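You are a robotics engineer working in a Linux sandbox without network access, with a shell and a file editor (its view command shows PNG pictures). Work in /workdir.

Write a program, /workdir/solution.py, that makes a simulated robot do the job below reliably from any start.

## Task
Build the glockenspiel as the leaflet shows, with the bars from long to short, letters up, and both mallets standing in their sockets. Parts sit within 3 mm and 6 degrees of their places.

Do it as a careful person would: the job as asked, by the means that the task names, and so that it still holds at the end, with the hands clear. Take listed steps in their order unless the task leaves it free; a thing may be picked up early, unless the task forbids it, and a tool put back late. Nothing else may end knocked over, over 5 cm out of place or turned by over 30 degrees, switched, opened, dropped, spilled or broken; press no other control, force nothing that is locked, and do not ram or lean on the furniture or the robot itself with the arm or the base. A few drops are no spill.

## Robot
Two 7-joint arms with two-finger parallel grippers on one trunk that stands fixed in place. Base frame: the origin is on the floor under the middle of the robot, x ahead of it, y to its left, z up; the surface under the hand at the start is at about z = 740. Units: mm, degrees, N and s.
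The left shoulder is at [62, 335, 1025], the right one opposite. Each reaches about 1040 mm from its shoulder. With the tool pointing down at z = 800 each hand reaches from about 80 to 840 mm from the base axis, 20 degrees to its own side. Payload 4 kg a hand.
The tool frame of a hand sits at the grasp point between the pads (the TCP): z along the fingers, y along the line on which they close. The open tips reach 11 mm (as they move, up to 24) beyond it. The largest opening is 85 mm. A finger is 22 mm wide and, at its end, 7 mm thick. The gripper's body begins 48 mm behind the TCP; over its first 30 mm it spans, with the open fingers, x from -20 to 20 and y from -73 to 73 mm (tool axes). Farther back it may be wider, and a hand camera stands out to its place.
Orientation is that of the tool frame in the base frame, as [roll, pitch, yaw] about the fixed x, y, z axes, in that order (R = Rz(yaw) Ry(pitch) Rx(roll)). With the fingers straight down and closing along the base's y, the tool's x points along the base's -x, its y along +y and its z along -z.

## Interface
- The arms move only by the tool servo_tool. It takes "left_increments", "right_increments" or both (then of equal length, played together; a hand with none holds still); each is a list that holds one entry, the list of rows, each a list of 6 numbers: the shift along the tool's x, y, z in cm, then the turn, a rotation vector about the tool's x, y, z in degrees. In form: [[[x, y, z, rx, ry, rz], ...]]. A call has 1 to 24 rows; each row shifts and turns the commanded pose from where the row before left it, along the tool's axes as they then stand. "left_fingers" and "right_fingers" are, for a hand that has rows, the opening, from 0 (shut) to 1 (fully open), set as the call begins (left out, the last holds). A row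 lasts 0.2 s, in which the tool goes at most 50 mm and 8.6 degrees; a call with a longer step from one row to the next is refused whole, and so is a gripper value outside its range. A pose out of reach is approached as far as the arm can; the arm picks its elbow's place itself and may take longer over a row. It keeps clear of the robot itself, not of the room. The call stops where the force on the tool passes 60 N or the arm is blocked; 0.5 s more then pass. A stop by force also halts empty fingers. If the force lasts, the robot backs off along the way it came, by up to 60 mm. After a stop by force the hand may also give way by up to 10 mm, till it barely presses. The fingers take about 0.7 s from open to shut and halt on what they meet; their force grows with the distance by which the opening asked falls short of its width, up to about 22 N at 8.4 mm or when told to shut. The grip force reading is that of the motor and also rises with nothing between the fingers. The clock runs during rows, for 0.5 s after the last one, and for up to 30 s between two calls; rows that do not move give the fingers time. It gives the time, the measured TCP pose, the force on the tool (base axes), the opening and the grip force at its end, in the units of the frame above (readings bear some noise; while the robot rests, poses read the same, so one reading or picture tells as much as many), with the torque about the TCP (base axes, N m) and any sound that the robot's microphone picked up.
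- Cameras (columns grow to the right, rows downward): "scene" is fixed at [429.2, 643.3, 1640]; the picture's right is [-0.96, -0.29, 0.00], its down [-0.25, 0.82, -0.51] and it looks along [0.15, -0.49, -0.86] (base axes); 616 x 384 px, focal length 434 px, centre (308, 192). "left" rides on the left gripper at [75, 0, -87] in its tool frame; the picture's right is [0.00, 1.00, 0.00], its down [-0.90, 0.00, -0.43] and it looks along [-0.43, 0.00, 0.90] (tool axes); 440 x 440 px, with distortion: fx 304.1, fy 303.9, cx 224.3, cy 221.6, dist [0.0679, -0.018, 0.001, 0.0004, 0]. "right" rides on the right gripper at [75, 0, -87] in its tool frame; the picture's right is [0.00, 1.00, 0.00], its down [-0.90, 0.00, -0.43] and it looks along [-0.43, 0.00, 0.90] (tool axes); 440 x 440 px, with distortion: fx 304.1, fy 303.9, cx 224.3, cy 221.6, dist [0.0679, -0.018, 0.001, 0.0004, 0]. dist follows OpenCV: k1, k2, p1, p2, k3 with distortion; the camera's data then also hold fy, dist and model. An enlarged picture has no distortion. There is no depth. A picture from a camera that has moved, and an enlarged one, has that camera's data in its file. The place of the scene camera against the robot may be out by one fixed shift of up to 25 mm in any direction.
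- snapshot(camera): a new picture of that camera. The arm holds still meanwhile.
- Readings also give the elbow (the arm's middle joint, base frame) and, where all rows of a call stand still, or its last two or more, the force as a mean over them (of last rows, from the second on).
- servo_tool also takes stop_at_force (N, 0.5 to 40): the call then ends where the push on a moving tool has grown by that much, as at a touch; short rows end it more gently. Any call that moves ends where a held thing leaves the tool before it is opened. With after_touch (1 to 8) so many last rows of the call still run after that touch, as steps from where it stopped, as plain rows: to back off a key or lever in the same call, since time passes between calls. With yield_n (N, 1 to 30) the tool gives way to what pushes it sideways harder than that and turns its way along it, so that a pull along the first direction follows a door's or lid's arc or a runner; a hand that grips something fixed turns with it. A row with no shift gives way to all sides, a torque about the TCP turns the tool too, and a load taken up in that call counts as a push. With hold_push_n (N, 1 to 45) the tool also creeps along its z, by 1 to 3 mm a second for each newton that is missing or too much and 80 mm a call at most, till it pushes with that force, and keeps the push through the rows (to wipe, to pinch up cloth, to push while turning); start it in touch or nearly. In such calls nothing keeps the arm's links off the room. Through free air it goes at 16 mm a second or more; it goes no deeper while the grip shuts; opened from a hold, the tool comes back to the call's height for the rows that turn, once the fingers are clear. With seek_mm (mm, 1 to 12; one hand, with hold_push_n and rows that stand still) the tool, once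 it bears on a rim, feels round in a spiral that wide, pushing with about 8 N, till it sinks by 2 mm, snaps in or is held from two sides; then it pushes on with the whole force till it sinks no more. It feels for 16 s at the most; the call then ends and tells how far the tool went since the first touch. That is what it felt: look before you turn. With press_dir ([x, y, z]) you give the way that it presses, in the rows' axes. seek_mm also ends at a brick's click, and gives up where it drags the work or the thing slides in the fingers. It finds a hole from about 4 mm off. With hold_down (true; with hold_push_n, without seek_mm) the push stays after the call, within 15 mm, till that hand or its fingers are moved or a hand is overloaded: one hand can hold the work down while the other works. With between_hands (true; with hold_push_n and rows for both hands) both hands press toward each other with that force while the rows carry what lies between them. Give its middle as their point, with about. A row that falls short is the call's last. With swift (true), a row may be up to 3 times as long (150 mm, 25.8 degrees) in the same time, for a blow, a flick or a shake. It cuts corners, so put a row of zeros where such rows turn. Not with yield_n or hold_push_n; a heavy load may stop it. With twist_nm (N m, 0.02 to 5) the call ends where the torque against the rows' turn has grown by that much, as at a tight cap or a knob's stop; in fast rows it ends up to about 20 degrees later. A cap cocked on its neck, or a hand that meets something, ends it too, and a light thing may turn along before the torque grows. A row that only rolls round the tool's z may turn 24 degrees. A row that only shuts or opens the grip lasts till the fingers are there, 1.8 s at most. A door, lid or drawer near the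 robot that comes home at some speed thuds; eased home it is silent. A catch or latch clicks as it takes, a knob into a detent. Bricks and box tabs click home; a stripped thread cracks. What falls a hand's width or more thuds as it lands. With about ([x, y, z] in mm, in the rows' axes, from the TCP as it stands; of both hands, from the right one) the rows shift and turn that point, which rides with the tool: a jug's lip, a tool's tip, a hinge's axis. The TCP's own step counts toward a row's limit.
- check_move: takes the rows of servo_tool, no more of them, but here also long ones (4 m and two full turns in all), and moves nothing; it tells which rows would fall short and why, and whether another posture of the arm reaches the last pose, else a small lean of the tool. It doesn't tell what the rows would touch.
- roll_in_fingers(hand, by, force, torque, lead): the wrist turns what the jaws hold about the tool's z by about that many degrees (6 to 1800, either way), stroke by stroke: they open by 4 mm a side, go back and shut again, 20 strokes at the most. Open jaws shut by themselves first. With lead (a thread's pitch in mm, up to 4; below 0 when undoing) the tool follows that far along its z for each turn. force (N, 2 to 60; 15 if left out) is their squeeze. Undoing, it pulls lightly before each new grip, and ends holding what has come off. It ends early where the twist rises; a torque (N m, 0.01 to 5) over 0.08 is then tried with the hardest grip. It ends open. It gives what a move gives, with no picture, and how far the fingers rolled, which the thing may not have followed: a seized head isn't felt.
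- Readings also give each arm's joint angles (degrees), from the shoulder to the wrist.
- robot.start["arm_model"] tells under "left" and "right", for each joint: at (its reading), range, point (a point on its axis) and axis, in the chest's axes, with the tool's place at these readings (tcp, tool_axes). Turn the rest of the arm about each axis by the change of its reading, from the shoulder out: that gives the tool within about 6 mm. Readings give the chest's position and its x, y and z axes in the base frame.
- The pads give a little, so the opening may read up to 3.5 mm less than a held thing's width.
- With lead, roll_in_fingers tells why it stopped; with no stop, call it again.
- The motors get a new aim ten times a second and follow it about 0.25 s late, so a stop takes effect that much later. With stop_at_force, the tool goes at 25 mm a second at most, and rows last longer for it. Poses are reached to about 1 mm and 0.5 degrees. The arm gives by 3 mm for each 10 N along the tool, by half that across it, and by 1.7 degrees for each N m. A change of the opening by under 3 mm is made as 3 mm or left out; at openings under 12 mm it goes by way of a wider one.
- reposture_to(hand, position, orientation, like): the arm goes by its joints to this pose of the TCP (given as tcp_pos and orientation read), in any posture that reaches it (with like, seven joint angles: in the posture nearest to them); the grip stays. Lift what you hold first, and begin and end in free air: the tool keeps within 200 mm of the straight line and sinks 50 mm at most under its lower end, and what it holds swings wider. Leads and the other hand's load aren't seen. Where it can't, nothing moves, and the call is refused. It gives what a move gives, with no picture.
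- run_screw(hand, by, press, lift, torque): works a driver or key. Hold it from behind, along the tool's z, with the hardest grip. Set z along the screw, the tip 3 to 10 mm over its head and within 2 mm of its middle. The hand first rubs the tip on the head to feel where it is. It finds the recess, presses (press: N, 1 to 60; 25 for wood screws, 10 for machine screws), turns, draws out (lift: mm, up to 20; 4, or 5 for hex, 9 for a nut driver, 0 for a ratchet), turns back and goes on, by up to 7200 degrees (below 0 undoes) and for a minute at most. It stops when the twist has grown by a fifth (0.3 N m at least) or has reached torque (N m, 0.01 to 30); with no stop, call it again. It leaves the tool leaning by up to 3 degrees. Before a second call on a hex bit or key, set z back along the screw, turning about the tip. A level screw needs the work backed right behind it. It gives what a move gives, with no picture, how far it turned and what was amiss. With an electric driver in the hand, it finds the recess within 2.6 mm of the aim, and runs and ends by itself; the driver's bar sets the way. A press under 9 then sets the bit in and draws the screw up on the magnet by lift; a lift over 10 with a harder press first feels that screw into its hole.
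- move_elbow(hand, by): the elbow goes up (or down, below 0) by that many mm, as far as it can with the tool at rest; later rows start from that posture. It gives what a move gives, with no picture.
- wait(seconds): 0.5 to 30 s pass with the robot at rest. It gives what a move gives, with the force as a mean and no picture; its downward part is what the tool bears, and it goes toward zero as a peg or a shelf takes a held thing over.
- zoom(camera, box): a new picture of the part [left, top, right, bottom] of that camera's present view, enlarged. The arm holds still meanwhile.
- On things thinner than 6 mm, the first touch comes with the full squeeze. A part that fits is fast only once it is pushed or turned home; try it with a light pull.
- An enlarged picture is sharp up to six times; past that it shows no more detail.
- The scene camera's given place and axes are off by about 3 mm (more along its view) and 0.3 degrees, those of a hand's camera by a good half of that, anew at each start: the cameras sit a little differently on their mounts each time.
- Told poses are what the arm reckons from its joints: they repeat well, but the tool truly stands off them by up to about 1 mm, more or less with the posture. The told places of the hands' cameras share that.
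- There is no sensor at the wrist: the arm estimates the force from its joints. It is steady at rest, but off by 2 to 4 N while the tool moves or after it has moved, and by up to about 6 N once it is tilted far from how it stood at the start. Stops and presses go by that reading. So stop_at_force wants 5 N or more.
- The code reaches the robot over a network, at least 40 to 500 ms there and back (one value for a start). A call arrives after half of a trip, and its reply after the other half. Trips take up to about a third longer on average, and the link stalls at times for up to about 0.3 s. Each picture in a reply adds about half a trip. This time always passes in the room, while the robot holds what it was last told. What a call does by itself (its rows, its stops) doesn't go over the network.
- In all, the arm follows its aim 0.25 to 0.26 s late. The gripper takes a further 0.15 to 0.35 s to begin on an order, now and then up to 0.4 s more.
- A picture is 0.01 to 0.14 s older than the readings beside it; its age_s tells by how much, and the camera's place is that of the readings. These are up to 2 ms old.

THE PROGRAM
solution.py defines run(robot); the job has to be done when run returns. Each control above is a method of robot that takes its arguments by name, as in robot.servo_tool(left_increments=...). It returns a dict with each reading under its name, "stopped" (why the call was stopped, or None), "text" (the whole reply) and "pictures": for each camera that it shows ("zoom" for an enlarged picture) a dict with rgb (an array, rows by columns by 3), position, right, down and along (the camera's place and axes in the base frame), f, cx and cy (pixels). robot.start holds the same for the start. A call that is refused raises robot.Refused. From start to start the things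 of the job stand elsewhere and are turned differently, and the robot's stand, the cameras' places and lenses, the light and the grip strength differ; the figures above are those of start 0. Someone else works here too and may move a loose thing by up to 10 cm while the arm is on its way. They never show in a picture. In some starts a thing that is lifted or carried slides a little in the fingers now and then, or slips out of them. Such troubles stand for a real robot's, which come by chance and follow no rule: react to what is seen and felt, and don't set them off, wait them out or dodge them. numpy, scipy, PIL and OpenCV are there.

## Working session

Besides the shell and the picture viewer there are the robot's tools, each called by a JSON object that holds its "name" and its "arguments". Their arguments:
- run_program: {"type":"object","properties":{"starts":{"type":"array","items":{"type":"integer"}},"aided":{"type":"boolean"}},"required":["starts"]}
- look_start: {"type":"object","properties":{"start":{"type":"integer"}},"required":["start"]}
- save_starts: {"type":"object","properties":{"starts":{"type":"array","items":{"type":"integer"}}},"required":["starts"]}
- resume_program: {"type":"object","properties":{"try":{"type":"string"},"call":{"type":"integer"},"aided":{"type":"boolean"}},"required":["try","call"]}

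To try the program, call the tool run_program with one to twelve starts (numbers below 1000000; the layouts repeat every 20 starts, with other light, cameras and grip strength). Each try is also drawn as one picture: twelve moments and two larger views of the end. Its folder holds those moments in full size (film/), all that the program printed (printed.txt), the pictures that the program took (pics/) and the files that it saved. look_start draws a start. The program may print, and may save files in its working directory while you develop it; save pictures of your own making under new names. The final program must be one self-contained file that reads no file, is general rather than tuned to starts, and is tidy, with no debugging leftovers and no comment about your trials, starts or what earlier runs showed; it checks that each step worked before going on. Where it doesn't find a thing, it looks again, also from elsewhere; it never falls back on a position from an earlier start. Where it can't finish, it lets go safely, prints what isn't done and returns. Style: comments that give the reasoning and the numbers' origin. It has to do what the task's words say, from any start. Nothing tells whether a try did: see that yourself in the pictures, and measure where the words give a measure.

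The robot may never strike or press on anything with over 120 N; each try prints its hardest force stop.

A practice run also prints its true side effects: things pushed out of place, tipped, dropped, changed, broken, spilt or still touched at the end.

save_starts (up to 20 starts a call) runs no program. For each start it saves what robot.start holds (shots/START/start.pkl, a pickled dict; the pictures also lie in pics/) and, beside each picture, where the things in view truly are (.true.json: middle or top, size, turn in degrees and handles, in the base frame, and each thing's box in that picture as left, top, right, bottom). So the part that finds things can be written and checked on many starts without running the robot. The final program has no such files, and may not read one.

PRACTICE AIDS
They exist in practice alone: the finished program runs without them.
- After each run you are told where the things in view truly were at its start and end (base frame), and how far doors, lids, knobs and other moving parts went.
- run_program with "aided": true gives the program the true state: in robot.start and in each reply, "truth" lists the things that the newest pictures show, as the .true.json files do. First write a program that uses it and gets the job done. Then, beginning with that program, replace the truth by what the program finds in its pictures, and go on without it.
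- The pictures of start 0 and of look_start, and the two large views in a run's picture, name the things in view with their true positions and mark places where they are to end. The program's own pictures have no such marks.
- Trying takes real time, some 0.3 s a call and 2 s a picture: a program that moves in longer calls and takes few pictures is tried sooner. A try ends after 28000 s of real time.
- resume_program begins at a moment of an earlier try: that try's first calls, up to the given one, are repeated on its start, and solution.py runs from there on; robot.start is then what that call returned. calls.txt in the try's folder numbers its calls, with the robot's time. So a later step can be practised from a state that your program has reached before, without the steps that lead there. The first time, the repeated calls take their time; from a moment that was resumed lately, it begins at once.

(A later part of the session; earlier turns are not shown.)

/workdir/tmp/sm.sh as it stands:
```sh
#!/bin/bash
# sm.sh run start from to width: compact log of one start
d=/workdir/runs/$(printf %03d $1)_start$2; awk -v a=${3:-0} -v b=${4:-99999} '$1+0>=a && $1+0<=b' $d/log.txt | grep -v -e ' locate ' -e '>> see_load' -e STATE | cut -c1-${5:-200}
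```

{"name": "run_program", "arguments": {"starts": [40,28,29,30,31,32,33,34]}}

```text
start 40: the program ran to its end; ended at 727 s after 372 calls; force stops 0; side effects: none; picture: runs/024_start40/film.png
truly, at the start (base frame, mm): glockenspiel frame middle [611.0, 57.0, 763.0], turned -40.0 degrees; pin rail middle [600.0, -219.0, 768.0], turned -7.0 degrees; pin rail middle [594.0, -269.0, 768.0], turned -7.0 degrees; long red chime bar middle [686.0, 371.0, 756.0], turned -92.0 degrees; long orange chime bar middle [522.0, 376.0, 756.0], turned -92.0 degrees; long yellow chime bar middle [525.0, -157.0, 756.0], turned -97.0 degrees; long green chime bar middle [519.0, 277.0, 756.0], turned -92.0 degrees; teal chime bar middle [689.0, 471.0, 756.0], turned -92.0 degrees; blue chime bar middle [525.0, 476.0, 756.0], turned -92.0 degrees; purple chime bar middle [683.0, 271.0, 756.0], turned -92.0 degrees; short red chime bar middle [520.0, 326.0, 756.0], turned -92.0 degrees; short orange chime bar middle [687.0, 421.0, 756.0], turned -92.0 degrees; short yellow chime bar middle [523.0, 426.0, 756.0], turned -92.0 degrees; short green chime bar middle [684.0, 321.0, 756.0], turned -92.0 degrees; wooden mallet middle [586.0, -321.0, 757.0], turned -97.0 degrees; wooden mallet middle [580.0, -366.0, 757.0], turned -97.0 degrees
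truly, at the end (base frame, mm): glockenspiel frame middle [612.0, 57.0, 763.0], turned -39.0 degrees; pin rail middle [616.0, 61.0, 784.0], turned 137.0 degrees; pin rail middle [579.0, 17.0, 784.0], turned 144.0 degrees; long red chime bar middle [504.0, 117.0, 786.0], turned -39.0 degrees; long orange chime bar middle [522.0, 101.0, 786.0], turned -40.0 degrees; long yellow chime bar middle [541.0, 86.0, 786.0], turned -40.0 degrees; long green chime bar middle [560.0, 69.0, 786.0], turned -39.0 degrees; teal chime bar middle [579.0, 55.0, 786.0], turned -40.0 degrees; blue chime bar middle [598.0, 39.0, 786.0], turned -40.0 degrees; purple chime bar middle [616.0, 23.0, 786.0], turned -39.0 degrees; short red chime bar middle [636.0, 8.0, 786.0], turned -40.0 degrees; short orange chime bar middle [654.0, -8.0, 786.0], turned -39.0 degrees; short yellow chime bar middle [674.0, -24.0, 786.0], turned -39.0 degrees; short green chime bar middle [693.0, -39.0, 786.0], turned -39.0 degrees; wooden mallet middle [747.0, 15.0, 834.0], turned 2.0 degrees; wooden mallet middle [713.0, 45.0, 834.0], turned -103.0 degrees
The glockenspiel is built.

start 28: the program ran to its end; ended at 707 s after 423 calls; force stops 0; side effects: none; picture: runs/024_start28/film.png
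truly, at the start (base frame, mm): glockenspiel frame middle [457.0, 106.0, 763.0], turned 77.0 degrees; pin rail middle [535.0, -162.0, 768.0], turned -1.0 degrees; pin rail middle [534.0, -212.0, 768.0], turned -1.0 degrees; long red chime bar middle [587.0, 419.0, 756.0], turned -90.0 degrees; long orange chime bar middle [423.0, 419.0, 756.0], turned -90.0 degrees; long yellow chime bar middle [454.0, -107.0, 756.0], turned -91.0 degrees; long green chime bar middle [423.0, 319.0, 756.0], turned -90.0 degrees; teal chime bar middle [587.0, 519.0, 756.0], turned -90.0 degrees; blue chime bar middle [423.0, 519.0, 756.0], turned -90.0 degrees; purple chime bar middle [587.0, 319.0, 756.0], turned -90.0 degrees; short red chime bar middle [423.0, 369.0, 756.0], turned -90.0 degrees; short orange chime bar middle [587.0, 469.0, 756.0], turned -90.0 degrees; short yellow chime bar middle [423.0, 469.0, 756.0], turned -90.0 degrees; short green chime bar middle [587.0, 369.0, 756.0], turned -90.0 degrees; wooden mallet middle [529.0, -264.0, 757.0], turned -91.0 degrees; wooden mallet middle [528.0, -309.0, 757.0], turned -91.0 degrees
truly, at the end (base frame, mm): glockenspiel frame middle [456.0, 106.0, 763.0], turned 77.0 degrees; pin rail middle [450.0, 108.0, 784.0], turned 73.0 degrees; pin rail middle [506.0, 94.0, 784.0], turned 80.0 degrees; long red chime bar middle [450.0, -19.0, 786.0], turned 76.0 degrees; long orange chime bar middle [456.0, 6.0, 786.0], turned 76.0 degrees; long yellow chime bar middle [461.0, 29.0, 786.0], turned 76.0 degrees; long green chime bar middle [466.0, 53.0, 786.0], turned 76.0 degrees; teal chime bar middle [473.0, 77.0, 786.0], turned 76.0 degrees; blue chime bar middle [479.0, 100.0, 786.0], turned 76.0 degrees; purple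 chime bar middle [484.0, 124.0, 786.0], turned 76.0 degrees; short red chime bar middle [490.0, 148.0, 786.0], turned 77.0 degrees; short orange chime bar middle [496.0, 172.0, 786.0], turned 76.0 degrees; short yellow chime bar middle [501.0, 196.0, 786.0], turned 75.0 degrees; short green chime bar middle [507.0, 220.0, 786.0], turned 76.0 degrees; wooden mallet middle [435.0, 246.0, 834.0], turned 43.0 degrees; wooden mallet middle [421.0, 204.0, 834.0], turned 43.0 degrees
The glockenspiel is built.

start 29: the program ran to its end; ended at 708 s after 384 calls; force stops 0; side effects: none; picture: runs/024_start29/film.png
truly, at the start (base frame, mm): glockenspiel frame middle [394.0, -107.0, 763.0], turned 179.0 degrees; pin rail middle [401.0, -317.0, 768.0], turned 3.0 degrees; pin rail middle [403.0, -367.0, 768.0], turned 3.0 degrees; long red chime bar middle [500.0, 263.0, 756.0], turned -89.0 degrees; long orange chime bar middle [336.0, 259.0, 756.0], turned -89.0 degrees; long yellow chime bar middle [316.0, -268.0, 756.0], turned -87.0 degrees; long green chime bar middle [338.0, 159.0, 756.0], turned -89.0 degrees; teal chime bar middle [497.0, 363.0, 756.0], turned -89.0 degrees; blue chime bar middle [333.0, 359.0, 756.0], turned -89.0 degrees; purple chime bar middle [502.0, 163.0, 756.0], turned -89.0 degrees; short red chime bar middle [337.0, 209.0, 756.0], turned -89.0 degrees; short orange chime bar middle [498.0, 313.0, 756.0], turned -89.0 degrees; short yellow chime bar middle [335.0, 309.0, 756.0], turned -89.0 degrees; short green chime bar middle [501.0, 213.0, 756.0], turned -89.0 degrees; wooden mallet middle [403.0, -420.0, 757.0], turned -87.0 degrees; wooden mallet middle [405.0, -465.0, 757.0], turned -87.0 degrees
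truly, at the end (base frame, mm): glockenspiel frame middle [392.0, -104.0, 763.0], turned 179.0 degrees; pin rail middle [392.0, -111.0, 784.0], turned -5.0 degrees; pin rail middle [393.0, -53.0, 784.0], turned 2.0 degrees; long red chime bar middle [514.0, -85.0, 786.0], turned 179.0 degrees; long orange chime bar middle [490.0, -84.0, 786.0], turned 179.0 degrees; long yellow chime bar middle [466.0, -83.0, 786.0], turned 178.0 degrees; long green chime bar middle [441.0, -83.0, 786.0], turned 179.0 degrees; teal chime bar middle [416.0, -83.0, 786.0], turned 179.0 degrees; blue chime bar middle [392.0, -82.0, 786.0], turned 179.0 degrees; purple chime bar middle [368.0, -82.0, 786.0], turned 179.0 degrees; short red chime bar middle [343.0, -81.0, 786.0], turned 180.0 degrees; short orange chime bar middle [319.0, -80.0, 786.0], turned 179.0 degrees; short yellow chime bar middle [294.0, -80.0, 786.0], turned 179.0 degrees; short green chime bar middle [270.0, -80.0, 786.0], turned 179.0 degrees; wooden mallet middle [259.0, -155.0, 834.0], turned 39.0 degrees; wooden mallet middle [304.0, -157.0, 834.0], turned 26.0 degrees
The glockenspiel is built.

start 30: the program ran to its end; ended at 1194 s after 613 calls; force stops 0; side effects: none; picture: runs/024_start30/film.png
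truly, at the start (base frame, mm): glockenspiel frame middle [499.0, -63.0, 763.0], turned 96.0 degrees; pin rail middle [428.0, -324.0, 768.0], turned 1.0 degrees; pin rail middle [429.0, -374.0, 768.0], turned 1.0 degrees; long red chime bar middle [545.0, 261.0, 756.0], turned -88.0 degrees; long orange chime bar middle [381.0, 256.0, 756.0], turned -88.0 degrees; long yellow chime bar middle [344.0, -273.0, 756.0], turned -89.0 degrees; long green chime bar middle [384.0, 156.0, 756.0], turned -88.0 degrees; teal chime bar middle [542.0, 361.0, 756.0], turned -88.0 degrees; blue chime bar middle [378.0, 356.0, 756.0], turned -88.0 degrees; purple chime bar middle [548.0, 161.0, 756.0], turned -88.0 degrees; short red chime bar middle [382.0, 206.0, 756.0], turned -88.0 degrees; short orange chime bar middle [543.0, 311.0, 756.0], turned -88.0 degrees; short yellow chime bar middle [379.0, 306.0, 756.0], turned -88.0 degrees; short green chime bar middle [546.0, 211.0, 756.0], turned -88.0 degrees; wooden mallet middle [427.0, -426.0, 757.0], turned -89.0 degrees; wooden mallet middle [428.0, -471.0, 757.0], turned -89.0 degrees
truly, at the end (base frame, mm): glockenspiel frame middle [498.0, -63.0, 763.0], turned 96.0 degrees; pin rail middle [492.0, -64.0, 784.0], turned 93.0 degrees; pin rail middle [550.0, -57.0, 784.0], turned 99.0 degrees; long red chime bar middle [534.0, -182.0, 786.0], turned 96.0 degrees; long orange chime bar middle [532.0, -158.0, 786.0], turned 97.0 degrees; long yellow chime bar middle [530.0, -134.0, 786.0], turned 97.0 degrees; long green chime bar middle [527.0, -109.0, 786.0], turned 97.0 degrees; teal chime bar middle [524.0, -85.0, 786.0], turned 96.0 degrees; blue chime bar middle [521.0, -60.0, 786.0], turned 96.0 degrees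; purple chime bar middle [519.0, -36.0, 786.0], turned 97.0 degrees; short red chime bar middle [516.0, -12.0, 786.0], turned 97.0 degrees; short orange chime bar middle [513.0, 13.0, 786.0], turned 97.0 degrees; short yellow chime bar middle [510.0, 37.0, 786.0], turned 96.0 degrees; short green chime bar middle [543.0, 200.0, 748.0], turned -169.0 degrees; wooden mallet middle [427.0, -426.0, 757.0], turned -89.0 degrees; wooden mallet middle [428.0, -471.0, 757.0], turned -89.0 degrees
the 105 mm blue bar is not to be made out in the fingers
the 105 mm blue bar slipped out of the fingers
the 90 mm orange bar slipped out of the fingers
the fingers missed the 90 mm orange bar
the 80 mm green bar slipped out of the fingers
the fingers missed the 80 mm green bar
the 80 mm green bar slipped out of the fingers
the fingers missed the 80 mm green bar
the fingers missed the 80 mm green bar
the fingers missed the 80 mm green bar
the fingers missed the 80 mm green bar
the fingers missed the 80 mm green bar
the fingers missed the 80 mm green bar
the fingers missed the 80 mm green bar
the fingers missed the 80 mm green bar
the fingers missed the 80 mm green bar
the fingers missed the 80 mm green bar
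Not put on: 80 mm green bar, mallet, mallet

start 31: the program ran to its end; ended at 1796 s after 672 calls; force stops 0; side effects: none; picture: runs/024_start31/film.png
truly, at the start (base frame, mm): glockenspiel frame middle [437.0, 47.0, 763.0], turned 120.0 degrees; pin rail middle [484.0, -219.0, 768.0], turned 176.0 degrees; pin rail middle [436.0, -273.0, 768.0], turned 0.0 degrees; long red chime bar middle [537.0, 368.0, 756.0], turned -93.0 degrees; long orange chime bar middle [373.0, 376.0, 756.0], turned -93.0 degrees; long yellow chime bar middle [355.0, -169.0, 756.0], turned -90.0 degrees; long green chime bar middle [368.0, 276.0, 756.0], turned -93.0 degrees; teal chime bar middle [542.0, 468.0, 756.0], turned -93.0 degrees; blue chime bar middle [378.0, 476.0, 756.0], turned -93.0 degrees; purple chime bar middle [532.0, 268.0, 756.0], turned -93.0 degrees; short red chime bar middle [371.0, 326.0, 756.0], turned -93.0 degrees; short orange chime bar middle [539.0, 418.0, 756.0], turned -93.0 degrees; short yellow chime bar middle [376.0, 426.0, 756.0], turned -93.0 degrees; short green chime bar middle [534.0, 318.0, 756.0], turned -93.0 degrees; wooden mallet middle [433.0, -325.0, 757.0], turned -90.0 degrees; wooden mallet middle [433.0, -370.0, 757.0], turned -90.0 degrees
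truly, at the end (base frame, mm): glockenspiel frame middle [528.0, 314.0, 780.0], turned 72.0 degrees; pin rail middle [484.0, -219.0, 768.0], turned 176.0 degrees; pin rail middle [438.0, -274.0, 768.0], turned -1.0 degrees; long red chime bar middle [537.0, 366.0, 756.0], turned -89.0 degrees; long orange chime bar middle [373.0, 376.0, 756.0], turned -93.0 degrees; long yellow chime bar middle [355.0, -169.0, 756.0], turned -90.0 degrees; long green chime bar middle [368.0, 276.0, 756.0], turned -93.0 degrees; teal chime bar middle [537.0, 510.0, 745.0], turned 79.0 degrees; blue chime bar middle [378.0, 476.0, 756.0], turned -93.0 degrees; purple chime bar middle [534.0, 269.0, 756.0], turned -95.0 degrees; short red chime bar middle [371.0, 326.0, 756.0], turned -93.0 degrees; short yellow chime bar middle [376.0, 426.0, 756.0], turned -93.0 degrees; short green chime bar middle [534.0, 318.0, 756.0], turned -93.0 degrees; wooden mallet middle [433.0, -325.0, 757.0], turned -90.0 degrees; wooden mallet middle [433.0, -370.0, 757.0], turned -90.0 degrees; closet door middle [327.0, -666.0, 1056.0], slid to 880.0 (shut 0.0, open 880.0)
truly, parts that move: closet door slides from 0 (shut) to 880 (open) mm: 880 at the start, 880 to 880 on the way, 880 at the end
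the pin rail slipped out of the fingers
the pin rail cannot be put on as it is held
the pin rail slipped out of the fingers
the pin rail does not go on
the pin rail does not go on
the pin rail does not go on
the pin rail does not go on
the pin rail does not go on
the pin rail does not go on
the pin rail does not go on
the pin rail does not go on
the pin rail does not go on
the pin rail does not go on
the pin rail does not go on
the pin rail does not go on
the pin rail does not go on
Not put on: pin rail, pin rail, 130 mm red bar, 125 mm orange bar, 120 mm yellow bar, 115 mm green bar, 110 mm teal bar, 105 mm blue bar, 100 mm purple bar, 95 mm red bar, 90 mm orange bar, 85 mm yellow bar, 80 mm green bar, mallet, mallet

start 32: the program ran to its end; ended at 622 s after 354 calls; force stops 0; side effects: none; picture: runs/024_start32/film.png
truly, at the start (base frame, mm): glockenspiel frame middle [501.0, -58.0, 763.0], turned -2.0 degrees; pin rail middle [515.0, -313.0, 768.0], turned 3.0 degrees; pin rail middle [518.0, -363.0, 768.0], turned 3.0 degrees; long red chime bar middle [570.0, 260.0, 756.0], turned -93.0 degrees; long orange chime bar middle [407.0, 268.0, 756.0], turned -93.0 degrees; long yellow chime bar middle [431.0, -265.0, 756.0], turned -87.0 degrees; long green chime bar middle [401.0, 168.0, 756.0], turned -93.0 degrees; teal chime bar middle [575.0, 360.0, 756.0], turned -93.0 degrees; blue chime bar middle [412.0, 368.0, 756.0], turned -93.0 degrees; purple chime bar middle [565.0, 160.0, 756.0], turned -93.0 degrees; short red chime bar middle [404.0, 218.0, 756.0], turned -93.0 degrees; short orange chime bar middle [573.0, 310.0, 756.0], turned -93.0 degrees; short yellow chime bar middle [409.0, 318.0, 756.0], turned -93.0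 degrees; short green chime bar middle [568.0, 210.0, 756.0], turned -93.0 degrees; wooden mallet middle [519.0, -416.0, 757.0], turned -87.0 degrees; wooden mallet middle [521.0, -460.0, 757.0], turned -87.0 degrees
truly, at the end (base frame, mm): glockenspiel frame middle [501.0, -57.0, 763.0], turned -2.0 degrees; pin rail middle [499.0, -109.0, 784.0], turned 1.0 degrees; pin rail middle [501.0, -51.0, 784.0], turned -5.0 degrees; long green chime bar middle [451.0, -78.0, 786.0], turned -2.0 degrees; teal chime bar middle [476.0, -79.0, 786.0], turned -2.0 degrees; blue chime bar middle [500.0, -80.0, 786.0], turned -2.0 degrees; purple chime bar middle [525.0, -81.0, 786.0], turned -2.0 degrees; short red chime bar middle [549.0, -82.0, 786.0], turned -2.0 degrees; short orange chime bar middle [574.0, -82.0, 786.0], turned -2.0 degrees; short yellow chime bar middle [598.0, -84.0, 786.0], turned -3.0 degrees; short green chime bar middle [623.0, -85.0, 786.0], turned -2.0 degrees; wooden mallet middle [631.0, -5.0, 834.0], turned 24.0 degrees; wooden mallet middle [589.0, -7.0, 834.0], turned 24.0 degrees; rail and mallet board middle [518.0, -361.0, 748.0], turned -87.0 degrees; chime bar board middle [488.0, 264.0, 747.0], turned -93.0 degrees; closet door middle [377.0, -766.0, 1056.0], slid to 880.0 (shut 0.0, open 880.0)
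truly, parts that move: closet door slides from 0 (shut) to 880 (open) mm: 880 at the start, 880 to 880 on the way, 880 at the end
The glockenspiel is built.

start 33: the program ran to its end; ended at 676 s after 374 calls; force stops 0; side effects: none; picture: runs/024_start33/film.png
truly, at the start (base frame, mm): glockenspiel frame middle [374.0, -63.0, 763.0], turned -121.0 degrees; pin rail middle [383.0, -325.0, 768.0], turned 0.0 degrees; pin rail middle [383.0, -375.0, 768.0], turned 0.0 degrees; long red chime bar middle [476.0, 269.0, 756.0], turned -87.0 degrees; long orange chime bar middle [312.0, 259.0, 756.0], turned -87.0 degrees; long yellow chime bar middle [301.0, -272.0, 756.0], turned -90.0 degrees; long green chime bar middle [318.0, 159.0, 756.0], turned -87.0 degrees; teal chime bar middle [470.0, 369.0, 756.0], turned -87.0 degrees; purple chime bar middle [482.0, 169.0, 756.0], turned -87.0 degrees; short red chime bar middle [315.0, 209.0, 756.0], turned -87.0 degrees; short orange chime bar middle [473.0, 319.0, 756.0], turned -87.0 degrees; short green chime bar middle [479.0, 219.0, 756.0], turned -87.0 degrees; wooden mallet middle [381.0, -427.0, 757.0], turned -90.0 degrees; wooden mallet middle [381.0, -472.0, 757.0], turned -90.0 degrees; chime bar board middle [394.0, 264.0, 747.0], turned -87.0 degrees; rail and mallet board middle [383.0, -372.0, 748.0], turned -90.0 degrees
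truly, at the end (base frame, mm): glockenspiel frame middle [375.0, -62.0, 763.0], turned -121.0 degrees; pin rail middle [381.0, -65.0, 784.0], turned 56.0 degrees; pin rail middle [331.0, -35.0, 784.0], turned 62.0 degrees; blue chime bar middle [355.0, -50.0, 786.0], turned -121.0 degrees; purple chime bar middle [343.0, -71.0, 786.0], turned -121.0 degrees; short red chime bar middle [330.0, -92.0, 786.0], turned -122.0 degrees; short orange chime bar middle [317.0, -113.0, 786.0], turned -121.0 degrees; short yellow chime bar middle [305.0, -134.0, 786.0], turned -122.0 degrees; short green chime bar middle [292.0, -155.0, 786.0], turned -121.0 degrees; wooden mallet middle [380.0, -164.0, 834.0], turned 10.0 degrees; wooden mallet middle [353.0, -203.0, 834.0], turned 11.0 degrees; rail and mallet board middle [383.0, -372.0, 748.0], turned -90.0 degrees; chime bar board middle [394.0, 264.0, 747.0], turned -87.0 degrees; closet door middle [277.0, -766.0, 1056.0], slid to 880.0 (shut 0.0, open 880.0)
truly, parts that move: closet door slides from 0 (shut) to 880 (open) mm: 880 at the start, 880 to 880 on the way, 880 at the end
The glockenspiel is built.

start 34: the program ran to its end; ended at 702 s after 408 calls; force stops 0; side effects: none; picture: runs/024_start34/film.png
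truly, at the start (base frame, mm): glockenspiel frame middle [633.0, -32.0, 763.0], turned -169.0 degrees; pin rail middle [629.0, -212.0, 747.0], turned 3.0 degrees; pin rail middle [629.0, -360.0, 768.0], turned 4.0 degrees; long red chime bar middle [687.0, 265.0, 756.0], turned -90.0 degrees; long orange chime bar middle [523.0, 265.0, 756.0], turned -90.0 degrees; long yellow chime bar middle [539.0, -263.0, 756.0], turned -86.0 degrees; long green chime bar middle [523.0, 165.0, 756.0], turned -90.0 degrees; teal chime bar middle [687.0, 365.0, 756.0], turned -90.0 degrees; blue chime bar middle [523.0, 365.0, 756.0], turned -90.0 degrees; purple chime bar middle [687.0, 165.0, 756.0], turned -90.0 degrees; short red chime bar middle [523.0, 215.0, 756.0], turned -90.0 degrees; short orange chime bar middle [687.0, 315.0, 756.0], turned -90.0 degrees; short yellow chime bar middle [523.0, 315.0, 756.0], turned -90.0 degrees; short green chime bar middle [687.0, 215.0, 756.0], turned -90.0 degrees; wooden mallet middle [629.0, -412.0, 757.0], turned -86.0 degrees; wooden mallet middle [633.0, -457.0, 757.0], turned -86.0 degrees
truly, at the end (base frame, mm): glockenspiel frame middle [632.0, -32.0, 763.0], turned -169.0 degrees; pin rail middle [622.0, 19.0, 784.0], turned -166.0 degrees; pin rail middle [633.0, -38.0, 784.0], turned 8.0 degrees; long red chime bar middle [748.0, 14.0, 786.0], turned -170.0 degrees; long orange chime bar middle [724.0, 10.0, 786.0], turned -169.0 degrees; long yellow chime bar middle [700.0, 4.0, 786.0], turned -169.0 degrees; long green chime bar middle [676.0, -1.0, 786.0], turned -169.0 degrees; teal chime bar middle [652.0, -5.0, 786.0], turned -169.0 degrees; blue chime bar middle [628.0, -10.0, 786.0], turned -169.0 degrees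; purple chime bar middle [604.0, -15.0, 786.0], turned -169.0 degrees; short red chime bar middle [580.0, -19.0, 786.0], turned -169.0 degrees; short orange chime bar middle [556.0, -24.0, 786.0], turned -169.0 degrees; short yellow chime bar middle [532.0, -28.0, 786.0], turned -169.0 degrees; short green chime bar middle [507.0, -34.0, 786.0], turned -169.0 degrees; wooden mallet middle [513.0, -110.0, 834.0], turned -143.0 degrees; wooden mallet middle [561.0, -103.0, 834.0], turned -143.0 degrees
The glockenspiel is built.
```

```bash
cd /workdir; tmp/sm.sh 24 31 40 200 215 | grep -v -e '>> ' -e '<< ' | sed 's/ q \[.*ey [-0-9]*//' | head -90
```

```text
   59 servo 8 move r 10 [467.2 -274.8 930.3|-179.9 0.1 0.0] lag [-0.57 0.44 -0.25 0.10 -0.10 -0.30] w 27.5 F [0.3, -1.2, 0.6]  
   59 look 3 right [467.2 -274.8 930.3|-179.9 0.1 0.0] 27.5
   59   fit 3 inspect pin rail q=0.92 [433.0 -270.0 754.2|0.0 0.0 -0.3] moved [0.30 -0.32 0.17 0.00 0.00 -0.02]
   59   fit 3 inspect pin rail q=0.61 [457.4 -270.2 753.7|0.0 -0.0 -0.3] moved [0.26 -0.35 -0.34 0.00 -0.00 -0.03]
   59   fit 3 inspect pin rail q=0.52 [408.4 -269.9 753.7|0.0 -0.0 -0.3] moved [-0.42 -0.31 -0.35 0.00 -0.00 -0.03]
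   61 servo 10 move r 3 [432.6 -270.0 812.7|-179.9 0.1 -0.5] lag [-0.36 -0.00 -0.65 0.10 -0.10 0.18] w 27.5 F [1.0, -1.5, 0.1]  
   63 servo 11 follow r 6 [432.9 -269.4 790.0|-179.9 0.1 -0.5] lag [-0.06 -0.60 0.05 0.10 -0.10 0.18] w 27.5 F [1.0, -0.8, 1.5]  
   65 servo 12 follow r 7 [432.9 -270.3 780.6|-179.9 0.1 -0.5] lag [-0.05 0.30 -0.55 0.10 -0.10 0.18] w 27.5 F [0.8, -1.0, 1.0]  
   66 servo 13 grip r 1 [432.9 -270.3 780.7|-179.9 0.1 -0.5] lag [-0.05 0.30 -0.65 0.10 -0.10 0.18] w 14.1 F [0.7, -1.1, 1.1]  
   68 servo 14 move r 2 [432.9 -269.4 825.4|-179.9 0.1 -0.5] lag [-0.06 -0.60 -0.35 0.10 -0.10 0.18] w 14.1 F [0.8, -0.9, -0.6]  
   68 look 4 right [432.9 -269.4 825.4|-179.9 0.1 -0.5] 14.1
   68   fit 4 see_load pin rail q=0.94 [433.1 -267.1 798.7|0.1 -0.4 -0.7] moved [0.10 -0.10 0.00 0.01 -0.36 -0.19]
   68    held [0.2 -2.3 26.7|-180.0 0.5 0.2] mount [-0.00 -0.00 -2.60]
   72 servo 16 move r 17 [430.3 106.6 906.8|179.9 0.3 117.1] lag [0.81 -0.46 0.39 -0.10 0.16 -0.14] w 14.1 F [1.1, -1.7, 0.4]  
   72 look 5 right [430.3 106.6 906.8|179.9 0.3 117.1] 14.1
   72   fit 5 see_load pin rail q=0.93 [430.1 108.1 880.1|-0.1 -0.2 116.9] moved [0.21 0.16 0.04 -0.00 -0.01 -0.04]
   72    held [1.6 0.4 26.7|-180.0 0.5 0.2] mount [-0.00 2.29 -2.60]
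   72   fit 5 see_frame frame q=0.87 [457.6 57.2 740.5|-0.0 0.0 120.0] moved [-1.02 1.49 0.54 -0.00 -0.00 -1.03]
   74 servo 18 move r 4 [431.8 41.6 827.0|180.0 2.0 117.0] lag [0.01 -0.70 -0.02 -0.00 -0.22 -0.03] w 14.1 F [0.9, -2.2, 1.1]  
   75 servo 19 follow r 1 [432.3 42.3 824.3|179.9 2.0 117.0] lag [0.40 0.06 -0.33 -0.10 -0.22 -0.03] w 14.1 F [1.5, -2.0, 1.7]  
   76 servo 20 follow r 1 [432.3 42.3 821.9|179.9 2.0 117.0] lag [0.55 0.07 0.06 -0.10 -0.22 -0.03] w 14.1 F [1.4, -1.2, 1.6]  
   76 servo 21 follow r 1 [432.2 41.8 819.6|179.9 2.0 117.0] lag [0.31 -0.23 0.37 -0.10 -0.22 -0.03] w 14.1 F [1.1, -0.7, 1.3]  
   81 servo 22 follow r 18 [432.7 41.7 813.2|179.9 2.0 117.0] lag [-0.03 0.17 -0.22 -0.10 -0.22 -0.03] w 14.1 F [1.6, -1.5, 0.6]  
   86 servo 23 follow r 24 [432.4 41.4 808.4|-179.9 0.7 116.8] lag [0.55 -0.23 1.05 0.11 -0.33 0.17] w 14.1 F [0.3, -2.0, 1.3]  
   86 look 6 right [432.4 41.4 808.4|-179.9 0.7 116.8] 14.1
   86   fit 6 see_load pin rail q=0.95 [432.3 43.0 781.9|0.1 1.0 116.7] moved [-0.39 -0.26 0.17 0.00 0.82 0.14]
   86    held [1.8 0.7 26.5|-180.0 -0.3 0.1] mount [-0.00 2.29 -2.60]
   92 servo 25 follow r 24 [431.6 41.2 807.4|179.9 -0.3 116.7] lag [1.30 -0.77 1.87 -0.09 -0.15 0.12] w 14.1 F [0.2, -2.5, 1.1]  
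   92 look 7 right [431.6 41.2 807.4|179.9 -0.3 116.7] 14.1
   92   fit 7 see_load pin rail q=0.94 [431.8 43.1 781.2|-0.1 1.9 116.7] moved [-0.95 0.29 0.25 0.01 1.90 0.08]
   92    held [1.5 1.0 26.2|-180.0 -2.2 0.0] mount [-0.00 2.29 -2.60]
   98 servo 27 follow r 24 [431.8 41.3 805.4|-179.9 -2.1 116.7] lag [1.68 -0.23 3.62 0.12 -0.25 0.04] w 14.1 F [-0.6, -1.4, 0.6]  
   98 look 8 right [431.8 41.3 805.4|-179.9 -2.1 116.7] 14.1
   98   fit 8 see_load pin rail q=0.95 [431.4 43.6 778.4|0.1 1.7 116.6] moved [-0.79 0.34 0.16 0.00 1.55 -0.15]
   98    held [1.2 0.7 27.1|-180.0 -3.8 0.2] mount [-0.00 2.29 -2.60]
   98 look 9 right [431.8 41.3 805.4|-179.9 -2.1 116.7] 14.1
   98   fit 9 see_load pin rail q=0.93 [431.4 43.6 778.4|0.1 1.8 116.5] moved [-0.03 -0.01 -0.00 0.00 0.08 -0.01]
   98    held [1.2 0.7 27.1|-180.0 -3.9 0.2] mount [-0.00 2.29 -2.60]
  100 servo 30 move r 1 [432.8 41.3 812.3|-179.9 -3.6 116.7] lag [1.30 0.31 4.26 0.11 -0.27 0.20] w 14.1 F [0.3, -1.9, -2.7]  
  100 servo 31 move r 1 [432.6 39.8 817.1|-179.9 -3.5 116.7] lag [0.37 -0.55 -0.61 0.11 -0.37 0.20] w 14.1 F [0.1, -1.3, -2.6]  
  102 servo 32 move r 2 [432.8 40.0 862.3|-179.8 -3.5 116.7] lag [0.40 -0.17 -0.68 0.19 -0.30 0.16] w 14.1 F [1.6, -1.1, -3.4]  
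  103 servo 33 move r 5 [435.9 99.5 908.3|179.7 -3.6 117.2] lag [0.51 -0.39 -0.30 -0.26 -0.27 -0.30] w 14.1 F [0.4, -2.0, -2.7]  
  103 look 10 right [435.9 99.5 908.3|179.7 -3.6 117.2] 14.1
  103   fit 10 see_load pin rail q=0.87 [435.0 102.4 881.8|-0.3 0.1 117.0] moved [0.10 0.30 0.45 0.01 -0.13 0.00]
  103    held [1.3 0.4 26.6|-180.0 -3.7 0.2] mount [-0.00 2.29 -2.60]
  103   fit 10 see_frame frame q=0.02 [464.8 57.4 740.3|-0.0 0.0 120.7] moved [-0.00 0.39 0.31 0.00 -0.00 0.22]
  107 servo 35 move r 14 [457.4 57.3 1045.9|179.8 0.0 30.3] lag [0.33 -0.14 -0.28 -0.20 0.00 -0.30] w 14.1 F [-1.0, -1.5, -3.0]  
  107 look 11 right [457.4 57.3 1045.9|179.8 0.0 30.3] 14.1
  113 servo 37 move r 14 [457.4 57.4 1046.3|-179.9 -0.3 -59.9] lag [0.25 0.09 -0.68 0.10 0.30 -0.10] w 14.1 F [0.4, -2.0, -3.2]  
  113 look 12 right [457.4 57.4 1046.3|-179.9 -0.3 -59.9] 14.1
  117 servo 39 move r 10 [479.5 -0.7 1046.6|180.0 0.0 -0.3] lag [-0.02 0.70 -0.98 0.00 0.00 0.30] w 14.1 F [0.2, -1.1, -1.6]  
  117 look 13 right [479.5 -0.7 1046.6|180.0 0.0 -0.3] 14.1
  121 servo 41 move r 7 [329.5 -0.1 1046.9|-179.9 0.0 0.2] lag [-0.02 0.10 -1.28 0.10 -0.00 -0.20] w 14.1 F [1.1, -0.5, -2.5]  
  121 look 14 right [329.5 -0.1 1046.9|-179.9 0.0 0.2] 14.1
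  126 servo 43 move r 10 [565.6 -0.6 1036.1|-179.7 -15.0 0.0] lag [0.07 0.60 -0.33 0.30 0.00 -0.00] w 14.1 F [1.6, -1.0, -3.3]  
  126 look 15 right [565.6 -0.6 1036.1|-179.7 -15.0 0.0] 14.1
  132 servo 45 move r 13 [374.8 268.7 1019.2|-179.8 -24.9 29.8] lag [-0.33 0.49 -0.75 0.12 -0.10 0.18] w 14.1 F [0.6, -2.8, -3.4]  
  132 look 16 right [374.8 268.7 1019.2|-179.8 -24.9 29.8] 14.1
  137 servo 47 move r 14 [390.4 224.9 1018.5|179.9 -24.7 120.1] lag [-0.14 -0.24 0.11 -0.06 -0.30 -0.09] w 14.1 F [-0.3, -1.6, -2.7]  
  137 look 17 right [390.4 224.9 1018.5|179.9 -24.7 120.1] 14.1
  142 servo 49 move r 14 [528.6 268.1 1019.8|-179.8 -25.1 33.9] lag [-5.21 -2.09 -3.69 1.85 0.09 -3.53] w 0.0 F [2.0, -2.3, -0.2] stopped in row 13 (right hand): the held thing l
  142 PRINT the pin rail slipped out of the fingers
  143 servo 50 grip r 1 [528.8 268.0 1019.4|-179.9 -25.1 33.9] lag [-0.07 0.20 0.41 -0.10 -0.00 0.00] w 9.9 F [1.9, -2.4, -0.2]  
  147 servo 51 move r 10 [456.5 57.1 1045.9|179.8 -0.1 -0.1] lag [-0.62 0.15 -0.28 -0.20 0.10 0.10] w 84.8 F [1.2, -1.1, -0.1]  
  147 look 18 right [456.5 57.1 1045.9|179.8 -0.1 -0.1] 84.8
  152 servo 53 move r 14 [469.0 -459.9 1000.1|-179.8 0.0 -58.9] lag [-0.60 0.80 -0.10 0.20 -0.00 -0.03] w 84.8 F [0.4, -0.5, 0.7]  
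  156 servo 54 move l 16 [528.6 268.3 1045.1|-179.7 0.3 -60.1] lag [0.30 -0.10 0.52 0.30 -0.30 0.10] w 85.1 F [-1.7, 1.6, 1.3]  
  156 look 19 left [528.6 268.3 1045.1|-179.7 0.3 -60.1] 85.1
  158 servo 56 move l 5 [441.8 218.6 1045.2|-180.0 0.1 -60.0] lag [-0.06 -0.08 0.42 0.00 -0.10 0.00] w 85.1 F [0.5, -0.5, 1.6]  
  158 look 20 left [441.8 218.6 1045.2|-180.0 0.1 -60.0] 85.1
  158   hunt [19, 20] pin rail 0.82 [522.2 315.7 786.2|0.0 0.0 68.5] 0.82 [522.2 315.8 786.3|0.0 0.0 68.5] 0.82 [522.1 315.6 786.6|0.0 0.0 68.6]
  158   hunt [19, 20] fallen pin rail
  184 servo 58 move l 6 [522.4 316.7 1045.3|-179.8 0.1 -30.0] lag [0.20 -0.97 0.32 0.20 -0.10 0.00] w 85.1 F [-0.1, 1.2, 1.5]  
  184 look 21 left [522.4 316.7 1045.3|-179.8 0.1 -30.0] 85.1
  186 servo 60 move l 5 [471.7 228.9 1045.5|-179.9 0.0 -30.1] lag [0.19 0.42 0.12 0.10 0.00 0.10] w 85.1 F [0.1, 1.8, 2.6]  
  186 look 22 left [471.7 228.9 1045.5|-179.9 0.0 -30.1] 85.1
  186   hunt [21, 22] pin rail 0.81 [522.6 315.7 787.1|0.0 0.0 68.5] 0.33 [515.4 298.4 785.0|-1.0 -18.1 64.9]
  186    plan left [-0.0 -2.4 41.5|180.0 10.0 -90.0]
  193 servo 62 move l 5 [553.3 304.0 978.1|180.0 9.9 -21.3] lag [0.50 -0.34 0.42 -0.03 0.10 -0.18] w 17.6 F [-1.4, 2.0, 0.9]  
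  193 look 23 left [553.3 304.0 978.1|180.0 9.9 -21.3] 17.6
  193   fit 23 inspect pin rail q=0.92 [522.0 316.2 787.3|1.9 -0.6 68.6] moved [0.23 0.76 0.18 1.86 -0.63 -0.67]
  193   fit 23 inspect pin rail q=0.74 [530.7 339.1 787.3|2.1 -0.5 68.6] moved [0.23 1.02 0.15 2.15 -0.51 0.13]
  193   fit 23 inspect pin rail q=0.70 [512.9 293.4 786.8|2.0 -0.6 68.6] moved [0.18 0.88 -0.29 2.02 -0.58 0.12]
  195 servo 64 move l 3 [524.6 314.5 860.7|-179.6 9.8 -21.2] lag [0.63 -0.17 -0.03 -0.24 0.20 -0.10] w 17.6 F [-1.3, 0.9, 4.4]  
  197 servo 65 follow l 6 [524.2 314.8 838.6|-179.6 9.8 -21.2] lag [0.17 -0.06 0.15 -0.24 0.20 -0.10] w 17.6 F [-1.7, 1.1, 2.2]  
  199 servo 66 follow l 7 [524.1 314.9 828.6|-179.6 9.8 -21.2] lag [0.05 -0.01 0.18 -0.24 0.20 -0.10] w 17.6 F [-0.3, 1.7, 1.9]  
  200 servo 67 grip l 1 [524.1 314.9 828.8|-179.6 9.8 -21.2] lag [0.01 -0.01 -0.02 -0.24 0.20 -0.10] w 3.8 F [-0.1, 1.4, 2.0]  
```

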